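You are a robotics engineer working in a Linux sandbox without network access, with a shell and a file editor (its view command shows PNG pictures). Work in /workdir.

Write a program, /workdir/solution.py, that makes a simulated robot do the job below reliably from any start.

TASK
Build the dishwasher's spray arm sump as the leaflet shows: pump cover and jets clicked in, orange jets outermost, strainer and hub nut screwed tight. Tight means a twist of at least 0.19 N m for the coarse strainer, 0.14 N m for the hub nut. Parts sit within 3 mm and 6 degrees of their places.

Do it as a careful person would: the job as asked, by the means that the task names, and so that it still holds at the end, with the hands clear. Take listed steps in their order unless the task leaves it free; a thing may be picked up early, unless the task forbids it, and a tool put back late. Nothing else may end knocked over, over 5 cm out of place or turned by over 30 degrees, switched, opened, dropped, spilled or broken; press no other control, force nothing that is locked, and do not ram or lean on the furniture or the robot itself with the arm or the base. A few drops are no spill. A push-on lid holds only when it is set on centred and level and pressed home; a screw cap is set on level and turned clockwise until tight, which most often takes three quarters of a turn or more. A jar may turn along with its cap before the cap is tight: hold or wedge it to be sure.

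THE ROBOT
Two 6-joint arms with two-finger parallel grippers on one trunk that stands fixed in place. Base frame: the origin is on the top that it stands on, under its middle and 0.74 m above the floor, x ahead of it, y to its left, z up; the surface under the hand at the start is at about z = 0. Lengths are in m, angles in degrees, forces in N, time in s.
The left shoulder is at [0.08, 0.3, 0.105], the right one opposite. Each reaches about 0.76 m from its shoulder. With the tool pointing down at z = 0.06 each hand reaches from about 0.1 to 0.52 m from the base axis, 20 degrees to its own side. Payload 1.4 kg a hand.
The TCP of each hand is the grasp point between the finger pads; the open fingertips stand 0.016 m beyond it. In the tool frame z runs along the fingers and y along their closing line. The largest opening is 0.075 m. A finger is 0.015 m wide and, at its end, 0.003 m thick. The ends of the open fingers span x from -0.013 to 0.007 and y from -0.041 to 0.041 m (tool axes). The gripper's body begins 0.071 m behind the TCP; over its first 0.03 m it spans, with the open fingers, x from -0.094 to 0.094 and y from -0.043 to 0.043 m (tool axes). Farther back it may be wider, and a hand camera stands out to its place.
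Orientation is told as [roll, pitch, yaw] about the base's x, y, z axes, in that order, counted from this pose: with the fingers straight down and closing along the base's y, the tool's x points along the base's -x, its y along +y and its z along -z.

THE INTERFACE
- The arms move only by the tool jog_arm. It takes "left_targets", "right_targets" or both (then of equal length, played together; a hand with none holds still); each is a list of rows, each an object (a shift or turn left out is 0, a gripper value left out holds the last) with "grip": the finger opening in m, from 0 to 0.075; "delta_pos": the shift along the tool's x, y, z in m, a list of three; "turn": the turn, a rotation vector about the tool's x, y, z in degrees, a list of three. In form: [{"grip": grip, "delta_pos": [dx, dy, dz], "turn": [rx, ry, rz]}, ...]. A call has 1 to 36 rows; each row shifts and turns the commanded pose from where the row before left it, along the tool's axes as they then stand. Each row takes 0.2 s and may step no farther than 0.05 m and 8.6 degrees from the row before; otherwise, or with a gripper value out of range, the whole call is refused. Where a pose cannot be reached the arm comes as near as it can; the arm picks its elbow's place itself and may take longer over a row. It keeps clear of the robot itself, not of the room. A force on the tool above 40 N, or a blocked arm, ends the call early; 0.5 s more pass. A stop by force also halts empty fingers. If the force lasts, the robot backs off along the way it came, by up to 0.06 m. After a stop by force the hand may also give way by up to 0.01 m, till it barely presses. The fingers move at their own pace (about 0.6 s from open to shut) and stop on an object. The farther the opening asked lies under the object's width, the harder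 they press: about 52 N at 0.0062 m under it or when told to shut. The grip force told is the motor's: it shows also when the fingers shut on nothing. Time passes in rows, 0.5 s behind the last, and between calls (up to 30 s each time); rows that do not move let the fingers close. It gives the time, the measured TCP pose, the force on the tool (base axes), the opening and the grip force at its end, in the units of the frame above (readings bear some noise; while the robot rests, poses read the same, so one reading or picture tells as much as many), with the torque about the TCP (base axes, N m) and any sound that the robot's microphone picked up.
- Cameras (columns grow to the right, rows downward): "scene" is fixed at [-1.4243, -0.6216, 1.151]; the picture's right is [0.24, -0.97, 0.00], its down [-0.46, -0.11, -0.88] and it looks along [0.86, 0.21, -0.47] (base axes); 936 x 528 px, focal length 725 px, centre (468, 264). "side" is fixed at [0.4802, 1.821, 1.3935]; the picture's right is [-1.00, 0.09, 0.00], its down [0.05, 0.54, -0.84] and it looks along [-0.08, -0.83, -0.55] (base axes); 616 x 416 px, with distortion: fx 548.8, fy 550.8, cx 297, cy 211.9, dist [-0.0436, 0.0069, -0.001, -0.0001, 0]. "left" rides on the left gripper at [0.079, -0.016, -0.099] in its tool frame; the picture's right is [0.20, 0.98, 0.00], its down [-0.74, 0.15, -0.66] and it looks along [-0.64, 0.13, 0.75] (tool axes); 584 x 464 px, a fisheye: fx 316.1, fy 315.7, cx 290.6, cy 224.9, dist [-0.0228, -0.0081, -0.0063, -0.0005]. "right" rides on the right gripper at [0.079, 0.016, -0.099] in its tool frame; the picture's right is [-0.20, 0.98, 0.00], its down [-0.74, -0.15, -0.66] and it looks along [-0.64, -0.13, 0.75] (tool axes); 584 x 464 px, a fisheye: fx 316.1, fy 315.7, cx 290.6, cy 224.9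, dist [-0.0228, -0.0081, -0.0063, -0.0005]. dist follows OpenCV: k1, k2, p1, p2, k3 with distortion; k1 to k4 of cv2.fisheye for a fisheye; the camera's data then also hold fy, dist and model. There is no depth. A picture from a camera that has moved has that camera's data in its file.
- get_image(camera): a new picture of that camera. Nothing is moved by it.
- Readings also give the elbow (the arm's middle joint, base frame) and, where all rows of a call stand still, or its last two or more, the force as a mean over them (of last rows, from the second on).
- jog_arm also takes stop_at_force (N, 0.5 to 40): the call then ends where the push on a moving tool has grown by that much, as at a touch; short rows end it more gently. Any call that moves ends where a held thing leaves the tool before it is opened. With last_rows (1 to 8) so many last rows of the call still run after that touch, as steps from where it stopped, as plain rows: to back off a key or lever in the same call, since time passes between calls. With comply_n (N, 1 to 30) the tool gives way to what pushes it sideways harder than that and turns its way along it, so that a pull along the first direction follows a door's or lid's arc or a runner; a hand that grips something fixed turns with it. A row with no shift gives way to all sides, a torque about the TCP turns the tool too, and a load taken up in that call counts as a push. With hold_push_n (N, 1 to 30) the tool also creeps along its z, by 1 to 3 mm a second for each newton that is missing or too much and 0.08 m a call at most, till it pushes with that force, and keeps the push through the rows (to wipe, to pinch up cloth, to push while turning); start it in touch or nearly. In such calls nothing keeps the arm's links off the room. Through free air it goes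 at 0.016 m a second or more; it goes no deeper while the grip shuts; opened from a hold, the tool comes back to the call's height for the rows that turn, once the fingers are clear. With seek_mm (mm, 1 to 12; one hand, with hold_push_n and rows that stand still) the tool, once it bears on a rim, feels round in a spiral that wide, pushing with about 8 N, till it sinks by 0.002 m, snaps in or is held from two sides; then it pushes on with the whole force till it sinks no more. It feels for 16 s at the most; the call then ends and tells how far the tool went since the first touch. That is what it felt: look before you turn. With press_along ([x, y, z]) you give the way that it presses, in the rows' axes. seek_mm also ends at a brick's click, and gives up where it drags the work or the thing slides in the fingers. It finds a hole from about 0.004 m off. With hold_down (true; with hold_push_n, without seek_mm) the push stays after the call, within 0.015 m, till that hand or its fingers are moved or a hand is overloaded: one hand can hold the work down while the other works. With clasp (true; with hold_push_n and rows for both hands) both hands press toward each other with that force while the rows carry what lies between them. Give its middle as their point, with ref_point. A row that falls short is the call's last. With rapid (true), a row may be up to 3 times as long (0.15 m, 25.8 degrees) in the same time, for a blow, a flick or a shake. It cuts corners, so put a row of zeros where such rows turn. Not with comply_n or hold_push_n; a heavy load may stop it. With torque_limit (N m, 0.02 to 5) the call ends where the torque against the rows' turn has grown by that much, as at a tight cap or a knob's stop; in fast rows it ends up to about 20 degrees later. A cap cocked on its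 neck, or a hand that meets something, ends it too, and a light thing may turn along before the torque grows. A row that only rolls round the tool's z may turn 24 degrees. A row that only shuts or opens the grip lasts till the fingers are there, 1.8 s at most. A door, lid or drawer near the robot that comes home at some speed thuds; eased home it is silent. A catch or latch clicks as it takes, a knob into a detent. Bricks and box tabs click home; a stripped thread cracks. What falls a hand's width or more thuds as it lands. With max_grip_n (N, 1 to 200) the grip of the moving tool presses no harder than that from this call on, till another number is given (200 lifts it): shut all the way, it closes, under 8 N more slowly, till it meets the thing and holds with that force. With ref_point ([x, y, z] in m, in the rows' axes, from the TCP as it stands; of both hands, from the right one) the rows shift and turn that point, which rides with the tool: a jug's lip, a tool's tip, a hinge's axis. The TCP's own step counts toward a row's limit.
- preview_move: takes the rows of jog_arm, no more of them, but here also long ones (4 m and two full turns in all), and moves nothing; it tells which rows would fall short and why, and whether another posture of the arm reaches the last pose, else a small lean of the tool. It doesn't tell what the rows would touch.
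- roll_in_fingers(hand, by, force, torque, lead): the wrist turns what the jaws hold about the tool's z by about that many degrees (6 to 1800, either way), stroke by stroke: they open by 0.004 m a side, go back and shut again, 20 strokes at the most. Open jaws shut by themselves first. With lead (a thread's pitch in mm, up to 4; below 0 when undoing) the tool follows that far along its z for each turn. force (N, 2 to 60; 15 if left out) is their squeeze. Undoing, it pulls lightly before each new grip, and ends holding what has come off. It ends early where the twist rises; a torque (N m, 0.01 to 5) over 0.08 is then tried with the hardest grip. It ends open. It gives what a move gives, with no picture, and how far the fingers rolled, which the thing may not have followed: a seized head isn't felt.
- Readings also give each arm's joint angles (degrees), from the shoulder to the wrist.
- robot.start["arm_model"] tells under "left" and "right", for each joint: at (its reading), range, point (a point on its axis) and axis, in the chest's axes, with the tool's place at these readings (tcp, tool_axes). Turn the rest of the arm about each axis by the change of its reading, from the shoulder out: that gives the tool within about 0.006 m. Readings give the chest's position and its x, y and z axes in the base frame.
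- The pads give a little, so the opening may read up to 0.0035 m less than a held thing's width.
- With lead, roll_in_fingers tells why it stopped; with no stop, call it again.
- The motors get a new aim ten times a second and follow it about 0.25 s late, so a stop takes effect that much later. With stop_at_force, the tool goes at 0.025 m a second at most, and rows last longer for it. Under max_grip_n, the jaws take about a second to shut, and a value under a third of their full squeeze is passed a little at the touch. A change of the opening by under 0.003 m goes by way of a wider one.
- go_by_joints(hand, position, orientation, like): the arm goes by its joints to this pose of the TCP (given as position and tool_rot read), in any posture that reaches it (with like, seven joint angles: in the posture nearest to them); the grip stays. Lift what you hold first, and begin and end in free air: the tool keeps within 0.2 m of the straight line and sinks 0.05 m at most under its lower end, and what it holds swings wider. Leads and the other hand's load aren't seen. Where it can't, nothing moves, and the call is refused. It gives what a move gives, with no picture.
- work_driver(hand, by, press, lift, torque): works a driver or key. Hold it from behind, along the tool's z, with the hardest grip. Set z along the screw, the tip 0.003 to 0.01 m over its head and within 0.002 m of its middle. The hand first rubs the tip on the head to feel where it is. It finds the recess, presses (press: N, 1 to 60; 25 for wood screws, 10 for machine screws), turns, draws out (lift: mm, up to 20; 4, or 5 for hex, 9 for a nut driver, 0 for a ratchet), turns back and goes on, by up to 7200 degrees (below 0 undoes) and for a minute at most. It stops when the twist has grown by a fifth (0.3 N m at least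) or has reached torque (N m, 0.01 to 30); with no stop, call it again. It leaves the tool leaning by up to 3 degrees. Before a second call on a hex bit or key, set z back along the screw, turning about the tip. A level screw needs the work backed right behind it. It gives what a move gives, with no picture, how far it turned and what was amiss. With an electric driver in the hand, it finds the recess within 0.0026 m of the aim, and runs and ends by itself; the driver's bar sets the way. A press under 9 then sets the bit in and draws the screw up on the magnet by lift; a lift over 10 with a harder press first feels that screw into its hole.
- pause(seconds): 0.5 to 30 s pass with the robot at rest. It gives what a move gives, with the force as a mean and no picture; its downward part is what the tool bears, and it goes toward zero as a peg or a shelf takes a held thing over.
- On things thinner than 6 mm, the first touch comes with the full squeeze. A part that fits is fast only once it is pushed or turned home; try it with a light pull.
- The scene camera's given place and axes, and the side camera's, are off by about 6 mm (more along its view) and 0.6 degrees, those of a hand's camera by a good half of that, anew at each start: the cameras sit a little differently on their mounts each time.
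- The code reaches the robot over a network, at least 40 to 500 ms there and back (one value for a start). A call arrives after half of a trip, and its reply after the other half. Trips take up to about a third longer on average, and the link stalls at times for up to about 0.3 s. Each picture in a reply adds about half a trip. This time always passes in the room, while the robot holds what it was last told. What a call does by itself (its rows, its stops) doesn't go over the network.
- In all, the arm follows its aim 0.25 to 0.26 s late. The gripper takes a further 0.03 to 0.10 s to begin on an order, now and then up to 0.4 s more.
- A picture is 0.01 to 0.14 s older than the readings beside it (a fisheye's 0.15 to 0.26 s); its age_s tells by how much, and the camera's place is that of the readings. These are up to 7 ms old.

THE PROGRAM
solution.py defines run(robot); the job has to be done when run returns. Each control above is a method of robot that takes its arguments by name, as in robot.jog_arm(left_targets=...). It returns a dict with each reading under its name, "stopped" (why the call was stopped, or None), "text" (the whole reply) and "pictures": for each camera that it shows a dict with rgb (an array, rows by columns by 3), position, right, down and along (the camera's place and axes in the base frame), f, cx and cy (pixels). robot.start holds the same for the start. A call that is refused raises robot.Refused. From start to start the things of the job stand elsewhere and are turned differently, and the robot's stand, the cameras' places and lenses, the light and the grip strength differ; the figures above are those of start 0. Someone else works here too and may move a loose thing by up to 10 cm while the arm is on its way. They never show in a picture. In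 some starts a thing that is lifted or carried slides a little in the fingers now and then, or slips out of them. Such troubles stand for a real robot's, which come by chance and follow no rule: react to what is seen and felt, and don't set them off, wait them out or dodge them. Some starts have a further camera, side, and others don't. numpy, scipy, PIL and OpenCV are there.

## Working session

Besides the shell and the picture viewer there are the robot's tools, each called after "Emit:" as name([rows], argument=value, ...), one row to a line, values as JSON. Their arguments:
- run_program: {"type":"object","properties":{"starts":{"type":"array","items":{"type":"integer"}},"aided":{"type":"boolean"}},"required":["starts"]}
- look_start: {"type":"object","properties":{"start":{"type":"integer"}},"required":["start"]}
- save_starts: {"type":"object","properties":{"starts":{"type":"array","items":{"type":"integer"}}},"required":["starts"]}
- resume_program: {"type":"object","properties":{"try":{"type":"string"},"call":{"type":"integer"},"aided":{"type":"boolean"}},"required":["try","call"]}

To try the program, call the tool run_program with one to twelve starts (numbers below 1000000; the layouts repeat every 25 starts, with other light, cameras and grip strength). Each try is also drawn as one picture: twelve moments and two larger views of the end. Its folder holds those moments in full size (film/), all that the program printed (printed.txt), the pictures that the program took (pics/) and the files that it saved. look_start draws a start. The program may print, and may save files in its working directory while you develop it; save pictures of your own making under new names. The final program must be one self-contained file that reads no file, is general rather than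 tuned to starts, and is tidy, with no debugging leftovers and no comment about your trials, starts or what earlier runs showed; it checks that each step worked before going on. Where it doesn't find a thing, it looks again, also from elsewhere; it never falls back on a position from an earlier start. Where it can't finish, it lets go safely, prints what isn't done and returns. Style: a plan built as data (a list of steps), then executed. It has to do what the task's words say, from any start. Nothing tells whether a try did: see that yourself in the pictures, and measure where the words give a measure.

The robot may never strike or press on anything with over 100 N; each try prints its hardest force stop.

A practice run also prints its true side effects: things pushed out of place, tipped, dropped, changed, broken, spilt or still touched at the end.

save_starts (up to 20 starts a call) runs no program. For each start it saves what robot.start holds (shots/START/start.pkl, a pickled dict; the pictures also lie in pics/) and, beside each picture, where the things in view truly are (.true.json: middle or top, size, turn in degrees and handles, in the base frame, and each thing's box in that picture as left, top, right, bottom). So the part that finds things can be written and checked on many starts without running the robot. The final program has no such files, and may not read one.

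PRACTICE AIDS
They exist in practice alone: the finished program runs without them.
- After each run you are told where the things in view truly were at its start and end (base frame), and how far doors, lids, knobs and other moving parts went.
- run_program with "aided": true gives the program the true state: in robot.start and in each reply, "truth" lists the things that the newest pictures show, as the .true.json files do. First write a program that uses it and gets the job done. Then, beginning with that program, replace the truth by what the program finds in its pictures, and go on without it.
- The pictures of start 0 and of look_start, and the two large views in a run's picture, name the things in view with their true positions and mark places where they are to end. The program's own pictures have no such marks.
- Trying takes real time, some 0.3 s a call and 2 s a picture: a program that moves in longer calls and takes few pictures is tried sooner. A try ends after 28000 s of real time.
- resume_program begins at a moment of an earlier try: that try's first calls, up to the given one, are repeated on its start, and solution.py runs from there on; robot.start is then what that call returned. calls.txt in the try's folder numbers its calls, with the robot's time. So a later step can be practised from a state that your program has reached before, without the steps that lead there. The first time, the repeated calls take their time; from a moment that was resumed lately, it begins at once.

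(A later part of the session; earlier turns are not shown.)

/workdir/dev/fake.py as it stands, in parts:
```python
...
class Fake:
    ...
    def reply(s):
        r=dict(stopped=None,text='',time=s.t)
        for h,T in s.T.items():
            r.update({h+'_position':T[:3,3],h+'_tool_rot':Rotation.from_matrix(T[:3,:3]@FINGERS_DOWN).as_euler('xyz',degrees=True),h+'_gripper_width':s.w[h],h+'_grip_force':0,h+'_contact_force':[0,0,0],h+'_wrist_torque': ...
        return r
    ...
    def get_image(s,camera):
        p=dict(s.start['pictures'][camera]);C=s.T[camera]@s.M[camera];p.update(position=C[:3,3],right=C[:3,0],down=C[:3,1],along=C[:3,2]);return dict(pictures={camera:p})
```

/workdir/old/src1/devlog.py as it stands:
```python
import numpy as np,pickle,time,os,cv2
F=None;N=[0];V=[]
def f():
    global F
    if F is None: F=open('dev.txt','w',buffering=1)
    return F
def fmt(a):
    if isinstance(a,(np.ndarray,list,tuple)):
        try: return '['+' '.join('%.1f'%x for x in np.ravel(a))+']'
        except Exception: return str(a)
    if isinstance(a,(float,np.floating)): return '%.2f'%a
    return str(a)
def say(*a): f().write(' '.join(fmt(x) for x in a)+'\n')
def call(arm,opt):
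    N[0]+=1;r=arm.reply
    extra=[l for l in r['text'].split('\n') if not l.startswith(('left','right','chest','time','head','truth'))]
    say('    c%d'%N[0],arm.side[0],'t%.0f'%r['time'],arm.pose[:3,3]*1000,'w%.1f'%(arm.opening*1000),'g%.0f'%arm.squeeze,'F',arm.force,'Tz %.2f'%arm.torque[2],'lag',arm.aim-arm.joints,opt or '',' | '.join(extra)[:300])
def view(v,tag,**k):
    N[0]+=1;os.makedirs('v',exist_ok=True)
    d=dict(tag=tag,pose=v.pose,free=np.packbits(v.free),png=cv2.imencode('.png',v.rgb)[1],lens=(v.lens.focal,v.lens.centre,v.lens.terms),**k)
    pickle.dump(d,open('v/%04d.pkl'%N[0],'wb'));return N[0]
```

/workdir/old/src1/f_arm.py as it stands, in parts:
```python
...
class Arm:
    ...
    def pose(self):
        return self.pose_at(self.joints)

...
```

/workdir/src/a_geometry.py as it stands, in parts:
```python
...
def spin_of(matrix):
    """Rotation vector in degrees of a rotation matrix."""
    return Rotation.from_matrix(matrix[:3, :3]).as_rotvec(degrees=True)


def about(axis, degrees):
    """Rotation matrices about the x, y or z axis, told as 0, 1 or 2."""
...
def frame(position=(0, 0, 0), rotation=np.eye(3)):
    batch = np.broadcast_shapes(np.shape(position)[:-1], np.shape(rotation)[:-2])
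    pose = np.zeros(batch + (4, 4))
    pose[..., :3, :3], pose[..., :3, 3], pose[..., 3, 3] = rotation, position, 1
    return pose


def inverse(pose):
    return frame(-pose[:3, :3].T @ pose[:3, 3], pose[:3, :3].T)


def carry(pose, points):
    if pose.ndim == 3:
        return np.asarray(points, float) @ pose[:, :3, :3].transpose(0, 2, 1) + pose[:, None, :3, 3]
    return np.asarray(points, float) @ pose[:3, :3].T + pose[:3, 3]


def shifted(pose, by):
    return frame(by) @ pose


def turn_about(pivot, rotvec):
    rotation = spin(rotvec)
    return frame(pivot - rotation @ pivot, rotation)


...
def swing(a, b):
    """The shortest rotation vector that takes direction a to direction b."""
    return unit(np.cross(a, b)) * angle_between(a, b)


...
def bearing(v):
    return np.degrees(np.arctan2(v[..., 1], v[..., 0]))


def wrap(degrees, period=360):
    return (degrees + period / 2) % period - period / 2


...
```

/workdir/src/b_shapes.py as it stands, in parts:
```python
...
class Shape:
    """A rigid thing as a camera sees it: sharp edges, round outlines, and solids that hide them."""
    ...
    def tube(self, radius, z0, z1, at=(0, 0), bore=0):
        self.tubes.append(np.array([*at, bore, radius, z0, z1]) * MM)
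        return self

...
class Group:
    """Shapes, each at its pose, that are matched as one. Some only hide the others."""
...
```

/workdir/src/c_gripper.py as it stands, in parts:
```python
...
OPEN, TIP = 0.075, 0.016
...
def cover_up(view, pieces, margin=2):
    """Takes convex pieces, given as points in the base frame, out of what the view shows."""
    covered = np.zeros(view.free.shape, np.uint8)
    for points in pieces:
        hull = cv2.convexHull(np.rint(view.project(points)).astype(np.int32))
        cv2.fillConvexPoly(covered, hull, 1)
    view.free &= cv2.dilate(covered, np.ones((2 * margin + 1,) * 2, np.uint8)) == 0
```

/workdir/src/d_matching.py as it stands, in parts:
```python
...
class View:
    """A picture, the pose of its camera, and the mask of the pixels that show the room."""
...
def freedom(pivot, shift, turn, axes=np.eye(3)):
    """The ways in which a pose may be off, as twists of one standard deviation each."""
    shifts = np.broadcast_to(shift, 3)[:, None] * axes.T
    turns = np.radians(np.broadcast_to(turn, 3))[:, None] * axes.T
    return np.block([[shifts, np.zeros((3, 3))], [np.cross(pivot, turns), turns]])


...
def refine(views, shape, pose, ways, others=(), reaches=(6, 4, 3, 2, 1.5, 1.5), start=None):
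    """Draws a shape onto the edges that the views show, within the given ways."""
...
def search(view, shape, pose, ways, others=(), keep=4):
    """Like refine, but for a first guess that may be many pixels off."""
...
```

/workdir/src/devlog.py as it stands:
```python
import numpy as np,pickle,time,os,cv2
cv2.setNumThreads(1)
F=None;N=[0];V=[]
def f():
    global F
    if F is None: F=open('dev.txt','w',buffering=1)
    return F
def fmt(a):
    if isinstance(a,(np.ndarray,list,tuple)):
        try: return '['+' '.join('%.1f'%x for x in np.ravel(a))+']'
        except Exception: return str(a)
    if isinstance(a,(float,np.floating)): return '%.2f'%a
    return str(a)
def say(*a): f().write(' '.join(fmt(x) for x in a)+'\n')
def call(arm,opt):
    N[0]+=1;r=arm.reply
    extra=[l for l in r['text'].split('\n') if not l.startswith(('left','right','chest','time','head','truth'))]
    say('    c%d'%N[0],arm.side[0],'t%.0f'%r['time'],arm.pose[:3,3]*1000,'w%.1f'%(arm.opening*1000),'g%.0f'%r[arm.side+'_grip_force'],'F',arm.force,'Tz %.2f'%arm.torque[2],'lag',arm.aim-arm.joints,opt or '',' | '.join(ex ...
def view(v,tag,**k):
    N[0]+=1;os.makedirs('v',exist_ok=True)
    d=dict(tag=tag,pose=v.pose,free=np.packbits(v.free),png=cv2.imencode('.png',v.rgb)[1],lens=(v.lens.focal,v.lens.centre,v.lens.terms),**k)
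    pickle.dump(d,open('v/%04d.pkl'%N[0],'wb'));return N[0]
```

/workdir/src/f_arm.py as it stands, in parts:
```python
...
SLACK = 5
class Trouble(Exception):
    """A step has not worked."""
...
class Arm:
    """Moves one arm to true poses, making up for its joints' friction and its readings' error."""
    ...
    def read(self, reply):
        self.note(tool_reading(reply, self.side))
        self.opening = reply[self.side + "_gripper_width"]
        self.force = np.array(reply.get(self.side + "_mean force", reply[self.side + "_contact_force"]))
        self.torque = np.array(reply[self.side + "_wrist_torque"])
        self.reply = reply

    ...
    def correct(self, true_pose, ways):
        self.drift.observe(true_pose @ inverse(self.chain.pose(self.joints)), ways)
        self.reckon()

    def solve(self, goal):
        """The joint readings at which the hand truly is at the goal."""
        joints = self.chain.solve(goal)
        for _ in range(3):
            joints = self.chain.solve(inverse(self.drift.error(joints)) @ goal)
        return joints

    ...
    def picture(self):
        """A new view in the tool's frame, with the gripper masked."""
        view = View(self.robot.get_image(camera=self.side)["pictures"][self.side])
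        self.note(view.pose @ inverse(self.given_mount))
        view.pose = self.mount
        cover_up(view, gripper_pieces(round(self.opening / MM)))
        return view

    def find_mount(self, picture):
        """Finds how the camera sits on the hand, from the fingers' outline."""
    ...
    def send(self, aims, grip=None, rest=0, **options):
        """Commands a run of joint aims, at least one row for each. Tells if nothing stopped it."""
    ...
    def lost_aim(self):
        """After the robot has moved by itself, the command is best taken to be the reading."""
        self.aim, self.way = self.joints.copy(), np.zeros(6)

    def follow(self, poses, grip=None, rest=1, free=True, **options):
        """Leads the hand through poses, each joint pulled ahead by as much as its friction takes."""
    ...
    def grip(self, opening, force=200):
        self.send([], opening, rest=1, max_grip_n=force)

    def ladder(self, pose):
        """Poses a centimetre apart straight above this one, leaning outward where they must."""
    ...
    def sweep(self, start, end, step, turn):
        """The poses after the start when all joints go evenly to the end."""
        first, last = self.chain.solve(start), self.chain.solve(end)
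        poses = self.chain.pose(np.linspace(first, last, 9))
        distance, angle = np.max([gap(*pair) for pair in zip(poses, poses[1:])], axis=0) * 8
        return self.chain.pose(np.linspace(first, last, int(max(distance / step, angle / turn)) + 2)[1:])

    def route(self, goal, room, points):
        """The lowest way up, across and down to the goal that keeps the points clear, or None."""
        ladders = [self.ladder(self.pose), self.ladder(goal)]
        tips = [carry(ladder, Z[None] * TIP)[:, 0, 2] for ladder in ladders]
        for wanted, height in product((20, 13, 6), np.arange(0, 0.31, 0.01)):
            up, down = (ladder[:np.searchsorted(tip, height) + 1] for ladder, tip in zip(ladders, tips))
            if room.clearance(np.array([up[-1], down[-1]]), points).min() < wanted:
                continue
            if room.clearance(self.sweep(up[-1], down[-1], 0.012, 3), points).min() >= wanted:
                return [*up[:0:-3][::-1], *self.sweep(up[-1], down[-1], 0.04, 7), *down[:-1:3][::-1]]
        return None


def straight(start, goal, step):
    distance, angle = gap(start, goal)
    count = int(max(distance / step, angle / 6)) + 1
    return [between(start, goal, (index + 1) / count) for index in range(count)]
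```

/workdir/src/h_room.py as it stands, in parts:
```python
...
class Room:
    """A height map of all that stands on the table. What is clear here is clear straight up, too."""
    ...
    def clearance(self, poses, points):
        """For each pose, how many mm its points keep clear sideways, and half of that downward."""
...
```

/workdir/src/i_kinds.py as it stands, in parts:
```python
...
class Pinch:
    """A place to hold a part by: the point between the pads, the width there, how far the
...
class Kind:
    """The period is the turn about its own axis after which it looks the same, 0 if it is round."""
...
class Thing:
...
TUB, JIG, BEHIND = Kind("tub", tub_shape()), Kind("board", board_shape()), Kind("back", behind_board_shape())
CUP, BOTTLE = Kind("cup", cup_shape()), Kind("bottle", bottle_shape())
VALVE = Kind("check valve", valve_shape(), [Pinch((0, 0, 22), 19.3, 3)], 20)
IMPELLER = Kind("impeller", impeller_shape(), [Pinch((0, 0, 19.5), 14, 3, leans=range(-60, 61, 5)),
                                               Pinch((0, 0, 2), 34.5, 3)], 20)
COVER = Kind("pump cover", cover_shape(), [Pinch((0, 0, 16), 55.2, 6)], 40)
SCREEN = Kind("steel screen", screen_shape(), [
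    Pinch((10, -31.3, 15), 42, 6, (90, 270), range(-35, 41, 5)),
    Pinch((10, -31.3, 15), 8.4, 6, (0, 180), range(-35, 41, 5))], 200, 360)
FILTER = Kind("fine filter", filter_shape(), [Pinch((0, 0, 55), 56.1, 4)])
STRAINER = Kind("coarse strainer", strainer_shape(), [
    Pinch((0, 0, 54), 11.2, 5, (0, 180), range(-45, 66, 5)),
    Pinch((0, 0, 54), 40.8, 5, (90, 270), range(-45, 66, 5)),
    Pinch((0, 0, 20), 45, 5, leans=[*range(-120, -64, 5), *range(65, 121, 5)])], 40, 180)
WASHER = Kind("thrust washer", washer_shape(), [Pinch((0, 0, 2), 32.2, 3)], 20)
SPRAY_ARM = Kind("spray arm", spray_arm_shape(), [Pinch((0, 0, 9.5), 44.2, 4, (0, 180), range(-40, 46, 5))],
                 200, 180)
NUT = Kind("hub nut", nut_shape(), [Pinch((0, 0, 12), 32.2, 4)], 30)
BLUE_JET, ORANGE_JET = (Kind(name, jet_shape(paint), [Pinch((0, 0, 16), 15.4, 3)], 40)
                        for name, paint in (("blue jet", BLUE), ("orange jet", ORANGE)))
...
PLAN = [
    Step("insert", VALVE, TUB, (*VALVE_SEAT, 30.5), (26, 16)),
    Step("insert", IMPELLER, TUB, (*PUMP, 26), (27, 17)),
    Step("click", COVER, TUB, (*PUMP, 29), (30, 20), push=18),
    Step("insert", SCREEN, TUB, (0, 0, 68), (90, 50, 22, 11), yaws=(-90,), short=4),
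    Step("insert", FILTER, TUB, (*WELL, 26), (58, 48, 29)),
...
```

```bash
cd /workdir && cat > src/j_bench.py <<'E'
from i_kinds import *  # DEV
from devlog import say  # DEV


# ---------------------------------------------------------------- keeping track of things

class Bench:
    """The things on the table and the one in the hand, as the hand's camera has seen them."""

    def __init__(self, arm, things):
        self.arm, self.things = arm, things
        self.held = self.pinch = self.hold = self.first_hold = None

    def one(self, kind):
        return next(thing for thing in self.things if thing.kind is kind)

    def solids(self, *without):
        return [thing.solid for thing in self.things if thing not in (*without, self.held)]

    def room(self, *without):
        return Room(self.solids(*without))

    def look(self, *unsure):
        """Takes a picture, and from it learns how the held part sits and where the hand is."""
        arm, view = self.arm, self.arm.picture()
        if self.held:
            self.see_hold(view)
            cover_up(view, [carry(self.hold, piece) for piece in self.held.kind.pieces])
        view.pose = arm.pose @ arm.mount
        marks = [thing for thing in self.things
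                 if thing not in (*unsure, self.held) and (thing.placed or not self.held)]
        scene = Group([thing.solid for thing in marks], self.solids(*marks))
        match = search(view, scene, np.eye(4), 1.5 * arm.drift.ways(), keep=2)
        before = arm.pose  # DEV
        if match.support > 0.4 and match.count > 50:
            arm.correct(inverse(match.pose) @ arm.pose, match.spread)
        view.pose = arm.pose @ arm.mount
        if self.held:
            self.held.pose = arm.pose @ self.hold
        n = devlog.view(view, self, match)  # DEV
        say('  look', n, match.support, int(match.count), 'moved', (arm.pose - before)[:3, 3] * 1000, spin_of(arm.pose @ inverse(before)), 'resid', (inverse(match.pose) @ before - arm.pose)[:3, 3] * 1000, devlog.truth(arm, self.held))  # DEV
        return view

    def take(self, thing, pinch, closing):
        """The jaws have shut on a part; they have centred it and turned it square to the pads."""
        hold = inverse(self.arm.pose) @ thing.pose
        centre = carry(hold, pinch.centre)
        hold = shifted(turn_about(centre, swing(hold[:3, :3] @ closing, Y)) @ hold, -Y * centre[1])
        self.held, self.pinch, self.hold, self.first_hold = thing, pinch, hold, hold
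        thing.placed = False

    def see_hold(self, view):
        shape, centre = self.held.kind.shape, carry(self.first_hold, self.pinch.centre)
        others = [(Group(self.solids()), inverse(self.arm.pose))]
        snug = freedom(centre, (0.0015, 0.0004, 0.001), (0.7, 2, 0.7))
        loose = freedom(centre, (0.006, 0.0006, 0.006), (1.5, 12, 1.5))
        match = refine([view], shape, self.first_hold, snug, others)
        slid = search(view, shape, self.first_hold, loose, others)
        if slid.count > 1.15 * match.count + 3 and slid.support > match.support:
            match, self.first_hold = slid, slid.pose
            say('  SLID')  # DEV
        say('  hold', match.support, int(match.count), slid.support, int(slid.count), 'centre', carry(match.pose, self.pinch.centre) * 1000, 'turn', spin_of(match.pose @ inverse(self.first_hold)))  # DEV
        if match.support > 0.3:
            self.hold = match.pose

    def sight(self, thing, view, shift, tilt, yaw, rise=0.001):
        """Brings a thing's pose up to date, if the view shows it within these bounds."""
        ways = np.vstack([freedom(thing.middle, (shift, shift, rise), (tilt, tilt, yaw)),
                          0.5 * self.arm.drift.ways()])
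        match = search(view, thing.kind.shape, thing.pose, ways, [(Group(self.solids(thing)), np.eye(4))])
        say('  sight', thing.kind.name, match.support, int(match.count), 'by', (carry(match.pose, thing.kind.middle) - thing.middle) * 1000, spin_of(match.pose @ inverse(thing.pose)), 'at', carry(match.pose, thing.kind.middle) * 1000, devlog.truth(self.arm, thing))  # DEV
        seen = match.support > 0.45 and match.count > 12
        if seen:
            self.put(thing, match.pose)
        return seen

    def put(self, thing, pose):
        for other in self.things:
            if thing.kind is SPRAY_ARM and other.kind in (BLUE_JET, ORANGE_JET) and other.placed:
                other.pose = pose @ inverse(thing.pose) @ other.pose
        thing.pose = pose
E
cat > src/k_hand.py <<'E'
from j_bench import *  # DEV


# ---------------------------------------------------------------- handling parts

BACK = frame(-Z * 0.03)
STROKE_STEP, LONGEST_STROKE = 15, 180


class Hand:
    """Chooses grasps, and picks up, carries, pushes, turns and lets go of parts."""

    def __init__(self, arm, bench):
        self.arm, self.bench = arm, bench

    # -- what the hand can do

    def rate(self, tools, pinch, room, rise=0):
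        """How well the hand fits at each of these poses; minus infinity where it does not."""
        _, first, copies = np.unique(np.rint(tools.reshape(-1, 16) * 1e4).astype(int), axis=0,
                                     return_index=True, return_inverse=True)
        poses = tools.reshape(-1, 4, 4)[first]
        slack = np.min([self.arm.chain.slack(each)
                        for each in (poses, poses @ BACK, shifted(poses, Z * rise))], axis=0)
        fits = (slack > SLACK) & (poses[:, 2, 2] < -0.3)
        poses, opened, shut = poses[fits], self.arm.points(pinch.opening), self.arm.points(pinch.width)
        ends = [points[points[:, 2] > TIP - 0.012] for points in (opened, shut)]
        tips = room.clearance(poses, np.vstack(ends))
        body = np.minimum(room.clearance(poses, opened[opened[:, 2] <= TIP - 0.012]),
                          room.clearance(poses @ BACK, opened))
        score = np.full(len(fits), -np.inf)
        score[fits] = np.where((tips >= 0) & (body >= 2),
                               20 + np.minimum(body, 13) + np.minimum(tips, 6) + np.minimum(slack[fits], 14) / 2
                               + 12 * -poses[:, 2, 2] - 12 * np.abs(poses[:, 2, 1]), -np.inf)
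        return score[copies.ravel()].reshape(tools.shape[:-2])

    def stroke(self, tools, pinch, room, pivot, sense):
        """How many degrees the hand can turn about an upright axis from each of these poses."""
        turns = np.array([turn_about(pivot, Z * sense * angle)
                          for angle in range(STROKE_STEP, LONGEST_STROKE + 1, STROKE_STEP)])
        fits = np.isfinite(self.rate(turns[:, None] @ tools, pinch, room))
        return np.cumprod(fits, axis=0).sum(0) * STROKE_STEP

    # -- moving

    def go(self, poses, **options):
        if not self.arm.follow(poses, **options):
            raise Trouble("the arm was stopped: " + str(self.arm.reply["stopped"]))
        self.check_grip()

    def move(self, goal, step=0.01, **options):
        self.go(straight(self.arm.pose, goal, step), **options)

    def check_grip(self):
        if self.bench.held and self.arm.opening < self.bench.pinch.width - 0.006:
            raise Trouble(f"the {self.bench.held.kind.name} has left the fingers")

    def travel(self, goal, opening=None):
        arm, bench = self.arm, self.bench
        points = arm.points(opening)
        if bench.held:
            points = np.vstack([points, carry(bench.hold, np.vstack(bench.held.kind.pieces))])
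        path = arm.route(goal, bench.room(), points)
        if path is None:
            raise Trouble("there is no clear way for the hand")
        self.go(path, grip=opening)

    # -- handling

    def grasp(self, thing, pinch, tool):
        """Goes to a part, looks where it is by now, and shuts the jaws on it."""
        arm, bench = self.arm, self.bench
        say('grasp', thing.kind.name, 'width', pinch.width * 1000, 'tool z', (thing.pose @ tool)[:3, 2] * 100, 'joints', arm.chain.solve(thing.pose @ tool))  # DEV
        planned = thing.pose @ tool
        self.travel(planned @ BACK, pinch.opening)
        if not bench.sight(thing, bench.look(thing), 0.004, 1.5, 4):
            raise Trouble(f"the {thing.kind.name} is not where it was")
        for back in (0.012, 0, 0):
            self.move(thing.pose @ tool @ frame(-Z * back), 0.006)
            bench.sight(thing, bench.look(thing), 0.001, 0.5, 1, 0.0005)
            off = carry(inverse(thing.pose @ tool) @ arm.pose, Z * TIP) - Z * TIP
            say('  off', off * 1000)  # DEV
            if not back and (np.abs(off) < (0.0015, 0.002, 0.0015)).all():
                break
        arm.grip(0, thing.kind.squeeze)
        if not -0.005 < arm.opening - pinch.width < 0.003:
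            raise Trouble(f"the jaws have not shut on the {thing.kind.name}")
        bench.take(thing, pinch, tool[:3, 1])

    def lift(self, height):
        self.move(shifted(self.arm.pose, Z * height), 0.006, free=False)

    def push(self, force, **options):
        """Presses straight down with a force."""
        down = -self.arm.pose[2, :3]
        self.arm.send([], rest=10, hold_push_n=force, press_along=down.tolist(), **options)
        self.arm.lost_aim()
        self.check_grip()

    def turn(self, pivot, degrees, sink=0, **options):
        """Turns the held part about an upright axis. Tells if nothing stopped it."""
        start = shifted(self.arm.pose, -Z * sink)
        angles = np.linspace(0, degrees, int(abs(degrees) / 5) + 2)
        done = self.arm.follow([turn_about(pivot, Z * angle) @ start for angle in angles], free=False, **options)
        self.bench.held.pose = self.arm.pose @ self.bench.hold
        return done

    def let_go(self):
        arm, bench = self.arm, self.bench
        bench.held.pose, bench.held = arm.pose @ bench.hold, None
        arm.grip(bench.pinch.opening)
        self.move(arm.pose @ BACK, 0.008)
E
cat > src/l_job.py <<'E'
from k_hand import *  # DEV


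# ---------------------------------------------------------------- the job

class Job:
    ATTEMPTS = 1

    def __init__(self, robot):
        self.robot = robot
        self.arm, self.idle_arm = Arm(robot, "right"), Arm(robot, "left")
        body = Shape().tube(60, 0, 400)
        for arm in (self.arm, self.idle_arm):
            body.tube(57, 0, 145, arm.chain.base[:2] / MM)
        self.bench = Bench(self.arm, [Thing(Kind("robot", body), np.eye(4), True)])
        self.hand = Hand(self.arm, self.bench)

    def seats(self, step):
        return self.bench.one(step.on).pose @ frame(np.array(step.seat) * MM, about(2, np.array(step.yaws)))

    def free_seats(self, step, room):
        """The seat in each of the yaws at which the part has room above it."""
        seats = self.seats(step)
        return seats[room.clearance(shifted(seats, Z * step.gates[0] * MM), np.vstack(step.kind.pieces)) >= 9]

    def best_grasp(self, thing, step):
        room, options = self.bench.room(thing), []
        seats = self.free_seats(step, room)
        for pinch in thing.kind.pinches:
            here = self.hand.rate(thing.pose @ pinch.tools, pinch, room, 0.015)
            tools, here = pinch.tools[here > 0], here[here > 0]
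            if len(tools):
                there = self.hand.rate(seats[:, None] @ tools, pinch, room, step.gates[0] * MM).max(0)
                score = np.minimum(here, there) + (here + there) / 4
                options.append((score.max(), pinch, tools[score.argmax()]))
                say('  option', pinch.width * 1000, len(tools), (there > 0).sum(), here[score.argmax()], there[score.argmax()])  # DEV
        score, *grasp = max(options, key=lambda option: option[0], default=(0,))
        return grasp if score > 0 else None

    def fetch(self, step):
        thing = next(thing for thing in self.bench.things if thing.kind is step.kind and not thing.placed)
        grasp = self.best_grasp(thing, step)
        if grasp is None:
            raise Trouble("no grasp")
        self.hand.grasp(thing, *grasp)
        self.hand.lift(0.015)
        self.bench.look()
        return thing

    def set_in(self, step):
        """Brings the held part over its seat, lowers it from gate to gate and feels it in."""
        arm, bench, hand = self.arm, self.bench, self.hand
        thing, base, room = bench.held, bench.one(step.on), bench.room()
        seats = self.free_seats(step, room)
        tools = seats @ inverse(bench.hold)
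        score = hand.rate(tools, bench.pinch, room, step.gates[0] * MM)
        if step.torque:
            score += hand.stroke(tools, bench.pinch, room, seats[0, :3, 3], -1) / 20
        if score.max() < 0:
            raise Trouble(f"the {thing.kind.name} cannot be set in as it is held")
        seat = inverse(base.pose) @ seats[score.argmax()]
        say('seat', score.max(), 'joints', arm.chain.solve(tools[score.argmax()]))  # DEV

        def tool_at(height):
            return shifted(base.pose @ seat, Z * height * MM) @ inverse(bench.hold)

        def measure():
            view = bench.look(*([] if base.kind is TUB else [base]))
            if base.kind is not TUB:
                bench.sight(base, view, 0.001, 0.5, 3)
            off = (thing.pose - base.pose @ seat)[:3, 3] / MM
            say('  seat off', off, spin_of(thing.pose @ inverse(base.pose @ seat)))  # DEV
            return np.hypot(*off[:2]), off[2]

        hand.travel(tool_at(step.gates[0]))
        measure()
        for gate in step.gates[1:]:
            for again in range(3):
                if again:
                    hand.move(tool_at(gate + 8), 0.005)
                hand.move(tool_at(gate), 0.004)
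                if measure()[0] < 1.2:
                    break
        for _ in range(3):
            hand.push(step.push, seek_mm=3)
            height = measure()[1]
            if height < step.short:
                return
            hand.move(tool_at(height + 10), 0.005)
            measure()
            hand.move(tool_at(height + 3), 0.004)
        raise Trouble(f"the {thing.kind.name} does not go in")

    def check_seated(self, thing, step):
        seats = self.seats(step)
        seat = seats[0] if len(seats) == 1 else frame(seats[0, :3, 3], about(2, bearing(thing.pose[:3, 0])))
        thing.pose = seat
        seen = self.bench.sight(thing, self.bench.look(thing), 0.001, 0.7, 2, 0.002)
        say('  SEATED' if seen else '  NOT SEEN', (thing.pose - seat)[:3, 3] * 1000)  # DEV
        thing.placed = True

    def insert(self, step):
        thing = self.fetch(step)
        self.set_in(step)
        self.hand.let_go()
        self.check_seated(thing, step)

    def click(self, step):
        self.insert(step)

    def best_stroke(self, thing, pinches, pivot, degrees):
        """The grasp from which a seated part can be turned by the most of so many degrees."""
        room, options = self.bench.room(thing), []
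        for pinch in pinches:
            score = self.hand.rate(thing.pose @ pinch.tools, pinch, room)
            tools, score = pinch.tools[score > 0], score[score > 0]
            if len(tools):
                reach = np.minimum(self.hand.stroke(thing.pose @ tools, pinch, room, pivot, np.sign(degrees)), abs(degrees))
                best = (reach + score).argmax()
                options.append((reach[best] + score[best], reach[best], pinch, tools[best]))
        _, reach, *grasp = max(options, key=lambda option: option[0], default=(0, 0))
        if not reach:
            raise Trouble(f"the hand has no room to turn the {thing.kind.name}")
        return reach * np.sign(degrees), grasp

    def screw(self, step):
        arm, bench, hand = self.arm, self.bench, self.hand
        thing = self.fetch(step)
        self.set_in(step)
        pivot = thing.pose[:3, 3]
        degrees = -hand.stroke(arm.pose[None], bench.pinch, bench.room(), pivot, -1)[0]
        stops = 0
        for _ in range(10):
            before = bearing(thing.pose[:3, 0])
            done = hand.turn(pivot, degrees, 0.003, torque_limit=step.torque + 0.1)
            bench.look()
            say('  STROKE', degrees, done, wrap(bearing(thing.pose[:3, 0]) - before), thing.pose[:3, 3] * 1000)  # DEV
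            hand.let_go()
            stops += not done
            if stops == 2:
                break
            bench.sight(thing, bench.look(thing), 0.001, 0.7, 6, 0.002)
            degrees, grasp = self.best_stroke(thing, thing.kind.pinches[:2], pivot, -LONGEST_STROKE)
            hand.grasp(thing, *grasp)
        self.check_seated(thing, step)

    def align(self, step):
        thing, seat = self.bench.one(step.kind), self.seats(step)[0]
        for _ in range(4):
            off = wrap(bearing(seat[:3, 0]) - bearing(thing.pose[:3, 0]), thing.kind.period)
            say('  align', off)  # DEV
            if abs(off) < 2:
                return
            degrees, grasp = self.best_stroke(thing, SPRAY_ARM_ENDS, seat[:3, 3], off)
            self.hand.grasp(thing, *grasp)
            self.hand.turn(seat[:3, 3], degrees)
            self.hand.let_go()
            thing.placed = True
            self.bench.sight(thing, self.bench.look(thing), 0.001, 0.7, 4)
        raise Trouble(f"the {thing.kind.name} does not stay in line")
E
python - <<'E'
s=open('/workdir/src/i_kinds.py').read()
s=s.replace('''NUT = Kind(''','''SPRAY_ARM_ENDS = [Pinch((x, 0, 10), 32.3, 4, (0, 180), range(-30, 46, 5)) for x in (-112, 112)]
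NUT = Kind(''')
open('/workdir/src/i_kinds.py','w').write(s)
s=open('/workdir/src/f_arm.py').read()
s=s.replace('''        view = View(self.robot.get_image(camera=self.side)["pictures"][self.side])
''','''        reply = self.robot.get_image(camera=self.side)
        self.truth = reply.get("truth")  # DEV
        view = View(reply["pictures"][self.side])
''')
s=s.replace('''                return [*up[:0:-3][::-1], *self.sweep(up[-1], down[-1], 0.04, 7), *down[:-1:3][::-1]]''',
'''                across = self.sweep(up[-1], down[-1], 0.035, 7)
                return [*up[:0:-3][::-1], up[-1], *across, down[-1], *down[:-1:2][::-1]]''')
open('/workdir/src/f_arm.py','w').write(s)
s=open('/workdir/src/devlog.py').read()
s=s[:s.index('def view(')]+'''def view(v,bench,match=None,**k):
    N[0]+=1;os.makedirs('v',exist_ok=True);a=bench.arm
    d=dict(pose=v.pose,free=np.packbits(v.free),png=cv2.imencode('.png',v.rgb)[1],lens=(v.lens.focal,v.lens.centre,v.lens.terms),tool=a.pose,opening=a.opening,mount=a.mount,joints=a.joints,truth=getattr(a,'truth',None),
      things=[(t.kind.name,t.pose,t.placed) for t in bench.things],held=bench.things.index(bench.held) if bench.held else None,hold=bench.hold,ways=a.drift.ways(),drift=(a.drift.state,a.drift.covariance,a.drift.play),**k)
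    pickle.dump(d,open('v/%04d.pkl'%N[0],'wb'));return N[0]
def truth(arm,thing):
    T=getattr(arm,'truth',None)
    if not thing or not isinstance(T,list): return ''
    key=thing.kind.name.split()[-1];c=[t for t in T if key in t['name']]
    if not c: return ''
    t=min(c,key=lambda t:np.linalg.norm(t['centre']-thing.middle))
    return 'TRUE %s tilt %s yaw %s err %s'%(fmt(np.array(t['centre'])*1000),t['tilt'],t['yaw'],fmt((thing.middle-t['centre'])*1000))
'''
open('/workdir/src/devlog.py','w').write(s)
E
cat > dev/t4.py <<'E'
"""mechanics with known first poses"""
import sys;sys.path.insert(0,'/workdir/src')
from l_job import *
import json,glob,os,re,traceback
NAMES={'pump impeller':IMPELLER,'check valve':VALVE,'steel screen':SCREEN,'fine filter':FILTER,'thrust washer':WASHER,'new spray arm':SPRAY_ARM,'pump cover':COVER,'coarse strainer':STRAINER,'hub nut':NUT,'drive jet':ORANGE_JET,'wash jet':BLUE_JET}
J=frame((.4309,-.1597,0))
def oracle(n):
    T={}
    for f in glob.glob(f'/workdir/shots/{n%25}/pics/*.true.json'):
        for t in json.load(open(f))['things']: T[t['name'],tuple(t['centre'])]=t
    out=[Thing(k,J,True) for k in(TUB,JIG,BEHIND)]+[Thing(CUP,frame((.254,-.609,0))),Thing(BOTTLE,frame((.338,-.612,0)))]
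    for t in T.values():
        if t['name'] in NAMES:
            k=NAMES[t['name']];out.append(Thing(k,frame(np.array(t['centre'])-k.middle,about(2,t['yaw']))))
    return out
def park(job):
    a=job.idle_arm;up=a.ladder(a.pose)[3::3]
    a.follow([*up,*a.sweep(up[-1],a.chain.pose(np.array([35,-25,100,88,0,0.])),.04,7)])
def run(robot,n=None,first=0,last=99,state=None):
    if n is None: n=int(re.findall(r'start(\d+)',os.getcwd())[-1])
    job=Job(robot);b=job.bench;a=job.arm
    say('mount',a.find_mount(robot.start['pictures']['right']));b.things+=oracle(n);park(job)
    up=a.ladder(a.pose)[3::3];last_=up[-1];path=list(up)
    for f in(-50,-14):
        G=a.chain.pose(np.array([f,-5,78,90,25,-85.]));a.follow(path+list(a.sweep(last_,G,.04,7)));path=[];last_=G;b.look()
    for step in PLAN[first:last]:
        say('=====',step.action,step.kind.name)
        try: getattr(job,step.action)(step)
        except Trouble as t: say('TROUBLE',str(t));print('trouble',step.kind.name,t);break
        except Exception: say(traceback.format_exc());print(traceback.format_exc()[-600:]);break
E
cat > /tmp/s2.py <<'E'
from t4 import *
import pickle,time
from fake import Fake
os.chdir('/tmp')
for n in (0,2,5,6,7,11,12,21):
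    job=Job(Fake(n));b=job.bench;b.things+=oracle(n);print('start',n,len(b.things))
    for step in PLAN:
        t0=time.time()
        if step.action=='align': b.one(SPRAY_ARM).pose=job.seats(step)[0];continue
        th=next(t for t in b.things if t.kind is step.kind and not t.placed)
        g=job.best_grasp(th,step)
        if g is None: print('  none',step.kind.name);th.pose=job.seats(step)[0];th.placed=True;continue
        p,tool=g;room=b.room(th);seats=job.free_seats(step,room);sc=job.hand.rate(seats@tool,p,room,step.gates[0]*MM);h=job.hand.rate((th.pose@tool)[None],p,room,.015)[0]
        i=np.abs(p.tools-tool).sum((1,2)).argmin()
        if n==0 or min(h,sc.max())<42: print('  %-16s w%.0f lean %d here %.0f there %.0f'%(step.kind.name,p.width*1000,p.lean[i],h,sc.max()),job.arm.chain.solve(th.pose@tool).round(),job.arm.chain.solve(seats[sc.argmax()]@tool).round(),'%.1fs'%(time.time()-t0))
        th.pose=seats[sc.argmax()];th.placed=True
E
dev/py /tmp/s2.py
```

```text
start 0 21
  check valve      w19 lean -10 here 58 there 58 [-25.  20.  86.  78.  -9.  70.] [ 11.  20.  83.  78.  10. -85.] 0.1s
  impeller         w14 lean 10 here 58 there 58 [-36.  50.  39.  81.  -3. -20.] [  9.  25.  74.  80. -10. -84.] 0.1s
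  pump cover       w55 lean 0 here 58 there 54 [ -15.   13.   95.   72.   -0. -105.] [  4.  25.  77.  79.  -0. -94.] 0.1s
  steel screen     w42 lean 35 here 56 there 56 [51. 51. 38. 63. 21. 34.] [ 25.  -0. 103.  45. -14. -21.] 0.0s
  fine filter      w56 lean 20 here 57 there 57 [ -6.  28.  64.  76. -16. -52.] [31. 23. 70. 67. -0. -1.] 0.0s
  coarse strainer  w41 lean 20 here 57 there 57 [-20.  22.  73.  64.   2.   5.] [ 31.  23.  65.  72.  -6. -16.] 0.0s
  thrust washer    w32 lean -20 here 49 there 47 [ -65.   -1.  117.   60.   20. -100.] [ 33.  26.  65.  85. -20. 103.] 0.0s
  spray arm        w44 lean 20 here 53 there 55 [ 46. -24. 133.  57.  14.  45.] [18. 26. 56. 80.  9. 26.] 0.0s
  hub nut          w32 lean 25 here 57 there 57 [  0.  -9. 117.  70.  25.  87.] [ 21.  21.  60.  76.  -9. -19.] 0.0s
  blue jet         w15 lean 20 here 57 there 56 [ -8.   0. 107.  70. -20. -82.] [ 26.  31.  44.  85.  -4. -10.] 0.1s
  blue jet         w15 lean 20 here 57 there 57 [-26.   4. 102.  64. -18. -62.] [ 13.  22.  58.  80.  -4. -12.] 0.0s
  blue jet         w15 lean 30 here 54 there 54 [ -1. -12. 119.  73. -30. -89.] [ 33.  27.  53.  74. -16. -30.] 0.0s
  blue jet         w15 lean 20 here 57 there 57 [-33.  -7. 114.  62. -17. -56.] [ 7. 20. 61. 79. -2. -7.] 0.0s
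  orange jet       w15 lean 30 here 54 there 54 [-14. -13. 120.  65. -29. -74.] [ 38.  34.  42.  79. -18. -34.] 0.0s
  orange jet       w15 lean 20 here 57 there 57 [-18.   1. 106.  67. -19. -71.] [ 1. 20. 62. 79. -0. -1.] 0.1s
start 2 21
start 5 21
start 6 21
start 7 21
start 11 21
start 12 21
start 21 21
```

```bash
cd /workdir && cat > solution.py <<'E'
import sys;sys.path.insert(0,'/workdir/dev')
from t4 import run
E
cat > /tmp/s3.py <<'E'
from t4 import *
import t4
from fake import Fake
os.makedirs('/tmp/fk',exist_ok=True);os.chdir('/tmp/fk')
old=Bench.sight
Bench.sight=lambda s,*a:(old(s,*a),True)[1]
f=Fake(0);g=Arm.grip
def grip(s,o,force=200): g(s,o or W[0],force)
W=[0];gr=Hand.grasp
def grasp(s,t,p,tool): W[0]=p.width;gr(s,t,p,tool)
Arm.grip=grip;Hand.grasp=grasp
def push(s,force,**k): s.move(shifted(s.arm.pose,-Z*.05))
Hand.push=push
t4.run(f,0,0,1)
E
time dev/py /tmp/s3.py; tail -30 /tmp/fk/dev.txt | cut -c1-200
```

```text
  hold 0.00 0 0.00 0 centre [-1.2 0.0 12.8] turn [0.0 0.0 0.0]
  look 14 0.16 73 moved [0.0 0.0 0.0] [0.0 0.0 0.0] resid [3.9 -8.4 34.3] 
seat 53.82 joints [10.9 15.6 89.1 73.4 9.8 -101.1]
    c15 r t27 [394.8 -162.1 92.2] w19.3 g0 F [0.0 0.0 0.0] Tz 0.00 lag [-0.2 0.3 1.3 -0.4 0.2 0.7]  
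  hold 0.00 0 0.00 0 centre [-1.2 0.0 12.8] turn [0.0 0.0 0.0]
  look 16 0.11 64 moved [0.0 0.0 0.0] [0.0 0.0 0.0] resid [-30.3 25.2 5.2] 
  seat off [3.6 1.9 26.9] [0.2 0.0 -1.1]
    c17 r t28 [391.6 -166.7 88.2] w19.3 g0 F [0.0 0.0 0.0] Tz 0.00 lag [0.2 0.7 0.6 -0.4 0.5 -0.7]  
  hold 0.00 0 0.00 0 centre [-1.2 0.0 12.8] turn [0.0 0.0 0.0]
  look 18 0.11 56 moved [0.0 0.0 0.0] [0.0 0.0 0.0] resid [-17.1 25.8 6.8] 
  seat off [1.4 -3.2 23.0] [-0.6 -1.7 1.0]
    c19 r t29 [393.8 -160.9 90.0] w19.3 g0 F [0.0 0.0 0.0] Tz 0.00 lag [-0.2 -0.5 0.6 -0.5 -0.4 0.4]  
    c20 r t31 [389.3 -165.8 80.9] w19.3 g0 F [0.0 0.0 0.0] Tz 0.00 lag [0.2 0.3 -0.4 0.3 0.3 -0.4]  
  hold 0.00 0 0.00 0 centre [-1.2 0.0 12.8] turn [0.0 0.0 0.0]
  look 21 0.11 68 moved [0.0 0.0 0.0] [0.0 0.0 0.0] resid [-46.2 41.8 24.9] 
  seat off [-1.6 -2.1 15.7] [-0.3 -0.4 0.4]
    c22 r t32 [392.7 -162.2 89.5] w19.3 g0 F [0.0 0.0 0.0] Tz 0.00 lag [-0.2 -0.3 0.3 -0.2 -0.2 0.2]  
    c23 r t33 [390.4 -165.0 81.2] w19.3 g0 F [0.0 0.0 0.0] Tz 0.00 lag [0.2 0.2 -0.2 0.2 0.2 -0.2]  
  hold 0.00 0 0.00 0 centre [-1.2 0.0 12.8] turn [0.0 0.0 0.0]
  look 24 0.11 65 moved [0.0 0.0 0.0] [0.0 0.0 0.0] resid [-45.6 36.6 26.2] 
  seat off [-0.7 -1.2 15.9] [-0.1 -0.2 0.1]
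    c25 r t35 [389.7 -165.1 29.0] w19.3 g0 F [0.0 0.0 0.0] Tz 0.00 lag [-0.2 -0.2 0.2 -0.2 -0.2 0.2]  
  hold 0.00 0 0 0 centre [-1.2 0.0 12.8] turn [0.0 0.0 0.0]
  look 26 0.13 54 moved [0.0 0.0 0.0] [0.0 0.0 0.0] resid [-8.1 26.7 18.7] 
  seat off [-1.6 -1.3 -36.3] [-0.1 0.2 0.1]
    c27 r t36 [389.7 -165.1 29.0] w33.3 g0 F [0.0 0.0 0.0] Tz 0.00 lag [-0.2 0.2 0.2 -0.2 -0.2 0.2] {'max_grip_n': 200} 
    c28 r t37 [391.3 -169.8 62.5] w33.3 g0 F [0.0 0.0 0.0] Tz 0.00 lag [-0.2 0.2 0.2 -0.2 -0.2 0.2]  
  look 29 0.06 48 moved [0.0 0.0 0.0] [0.0 0.0 0.0] resid [-28.4 33.6 16.3] 
  sight check valve 0.00 0 by [0.0 0.0 0.0] [0.0 0.0 0.0] at [391.2 -162.8 44.8] 
  SEATED [0.0 0.0 0.0]
real	0m6.638s
user	0m7.774s
sys	0m0.171s
```

Emit:
run_program(starts=[25,27], aided=true)

```text
start 25: the program ran to its end; ended at 182 s after 75 calls; force stops 0; side effects: sump screen is still touched; picture: runs/010_start25/film.png
truly, at the start (base frame, m): pump impeller middle [0.449, -0.573, 0.012], turned -71.0 degrees; check valve middle [0.323, -0.5, 0.035], turned -90.0 degrees; steel screen middle [0.373, 0.195, 0.039], turned 0.0 degrees; fine filter middle [0.481, -0.36, 0.049], turned -90.0 degrees; thrust washer middle [0.263, -0.498, 0.028], turned -90.0 degrees; new spray arm middle [0.178, -0.159, 0.008], turned 92.0 degrees; pump cover middle [0.391, -0.345, 0.032], turned -90.0 degrees; coarse strainer middle [0.452, -0.438, 0.049], turned 76.0 degrees; hub nut middle [0.282, -0.263, 0.029], turned 88.0 degrees; drive jet middle [0.265, -0.403, 0.033], turned -90.0 degrees; wash jet middle [0.323, -0.355, 0.033], turned -90.0 degrees; wash jet middle [0.323, -0.451, 0.033], turned -90.0 degrees; wash jet middle [0.265, -0.355, 0.033], turned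 -90.0 degrees; wash jet middle [0.265, -0.451, 0.033], turned -90.0 degrees; drive jet middle [0.323, -0.403, 0.033], turned -90.0 degrees; steel brush cup middle [0.253, -0.61, 0.043], turned 0.0 degrees
truly, at the end (base frame, m): steel screen middle [0.37, 0.195, 0.039], turned -1.0 degrees; fine filter middle [0.481, -0.36, 0.049], turned -90.0 degrees; thrust washer middle [0.263, -0.498, 0.028], turned -90.0 degrees; new spray arm middle [0.178, -0.159, 0.008], turned 92.0 degrees; pump cover middle [0.437, -0.227, 0.042], turned -59.0 degrees; coarse strainer middle [0.452, -0.438, 0.049], turned 76.0 degrees; drive jet middle [0.265, -0.403, 0.033], turned -90.0 degrees; wash jet middle [0.323, -0.355, 0.033], turned -90.0 degrees; wash jet middle [0.323, -0.451, 0.033], turned -90.0 degrees; wash jet middle [0.265, -0.355, 0.033], turned -90.0 degrees; wash jet middle [0.265, -0.451, 0.033], turned -90.0 degrees; drive jet middle [0.323, -0.403, 0.033], turned -90.0 degrees; dish towel middle [0.511, 0.315, 0.021], its own corners [[0.38, 0.371, 0.003], [0.47, 0.332, 0.001], [0.645, 0.288, 0.002], [0.507, 0.222, 0.0]], 23% lying open; sump board middle [0.373, -0.14, 0.017], turned -90.0 degrees; dishwasher sump middle [0.431, -0.159, 0.083], turned -90.0 degrees; spray arm sump leaflet middle [0.639, -0.076, 0.133], turned -90.0 degrees
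trouble steel screen the jaws have not shut on the steel screen

start 27: the program ran to its end; ended at 125 s after 53 calls; force stops 0; side effects: none; picture: runs/010_start27/film.png
truly, at the start (base frame, m): pump impeller middle [0.414, -0.58, 0.012], turned 160.0 degrees; check valve middle [0.323, -0.5, 0.035], turned -90.0 degrees; steel screen middle [0.373, 0.195, 0.039], turned 0.0 degrees; fine filter middle [0.481, -0.36, 0.049], turned -90.0 degrees; thrust washer middle [0.263, -0.498, 0.028], turned -90.0 degrees; new spray arm middle [0.179, -0.204, 0.008], turned 81.0 degrees; pump cover middle [0.404, -0.507, 0.032], turned -101.0 degrees; coarse strainer middle [0.401, -0.424, 0.049], turned -111.0 degrees; hub nut middle [0.204, -0.529, 0.011], turned 79.0 degrees; drive jet middle [0.265, -0.403, 0.033], turned -90.0 degrees; wash jet middle [0.323, -0.355, 0.033], turned -90.0 degrees; wash jet middle [0.323, -0.451, 0.033], turned -90.0 degrees; wash jet middle [0.265, -0.355, 0.033], turned -90.0 degrees; wash jet middle [0.265, -0.451, 0.033], turned -90.0 degrees; drive jet middle [0.323, -0.403, 0.033], turned -90.0 degrees; steel brush cup middle [0.253, -0.61, 0.043], turned 0.0 degrees
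truly, at the end (base frame, m): pump impeller middle [0.44, -0.291, 0.038], turned 170.0 degrees; check valve middle [0.399, -0.222, 0.045], turned 144.0 degrees; steel screen middle [0.405, 0.134, 0.039], turned -4.0 degrees; fine filter middle [0.476, -0.443, 0.049], turned -92.0 degrees; thrust washer middle [0.25, -0.551, 0.028], turned -94.0 degrees; new spray arm middle [0.179, -0.204, 0.008], turned 81.0 degrees; pump cover middle [0.39, -0.568, 0.032], turned -104.0 degrees; coarse strainer middle [0.392, -0.487, 0.049], turned -114.0 degrees; hub nut middle [0.195, -0.533, 0.011], turned 58.0 degrees; drive jet middle [0.259, -0.454, 0.033], turned -95.0 degrees; wash jet middle [0.319, -0.41, 0.033], turned -93.0 degrees; wash jet middle [0.313, -0.505, 0.033], turned -94.0 degrees; wash jet middle [0.262, -0.406, 0.033], turned -94.0 degrees; wash jet middle [0.256, -0.502, 0.033], turned -95.0 degrees; drive jet middle [0.316, -0.458, 0.033], turned -94.0 degrees; small soap bottle middle [0.338, -0.615, 0.059], turned -90.0 degrees
trouble pump cover the pump cover is not where it was
```

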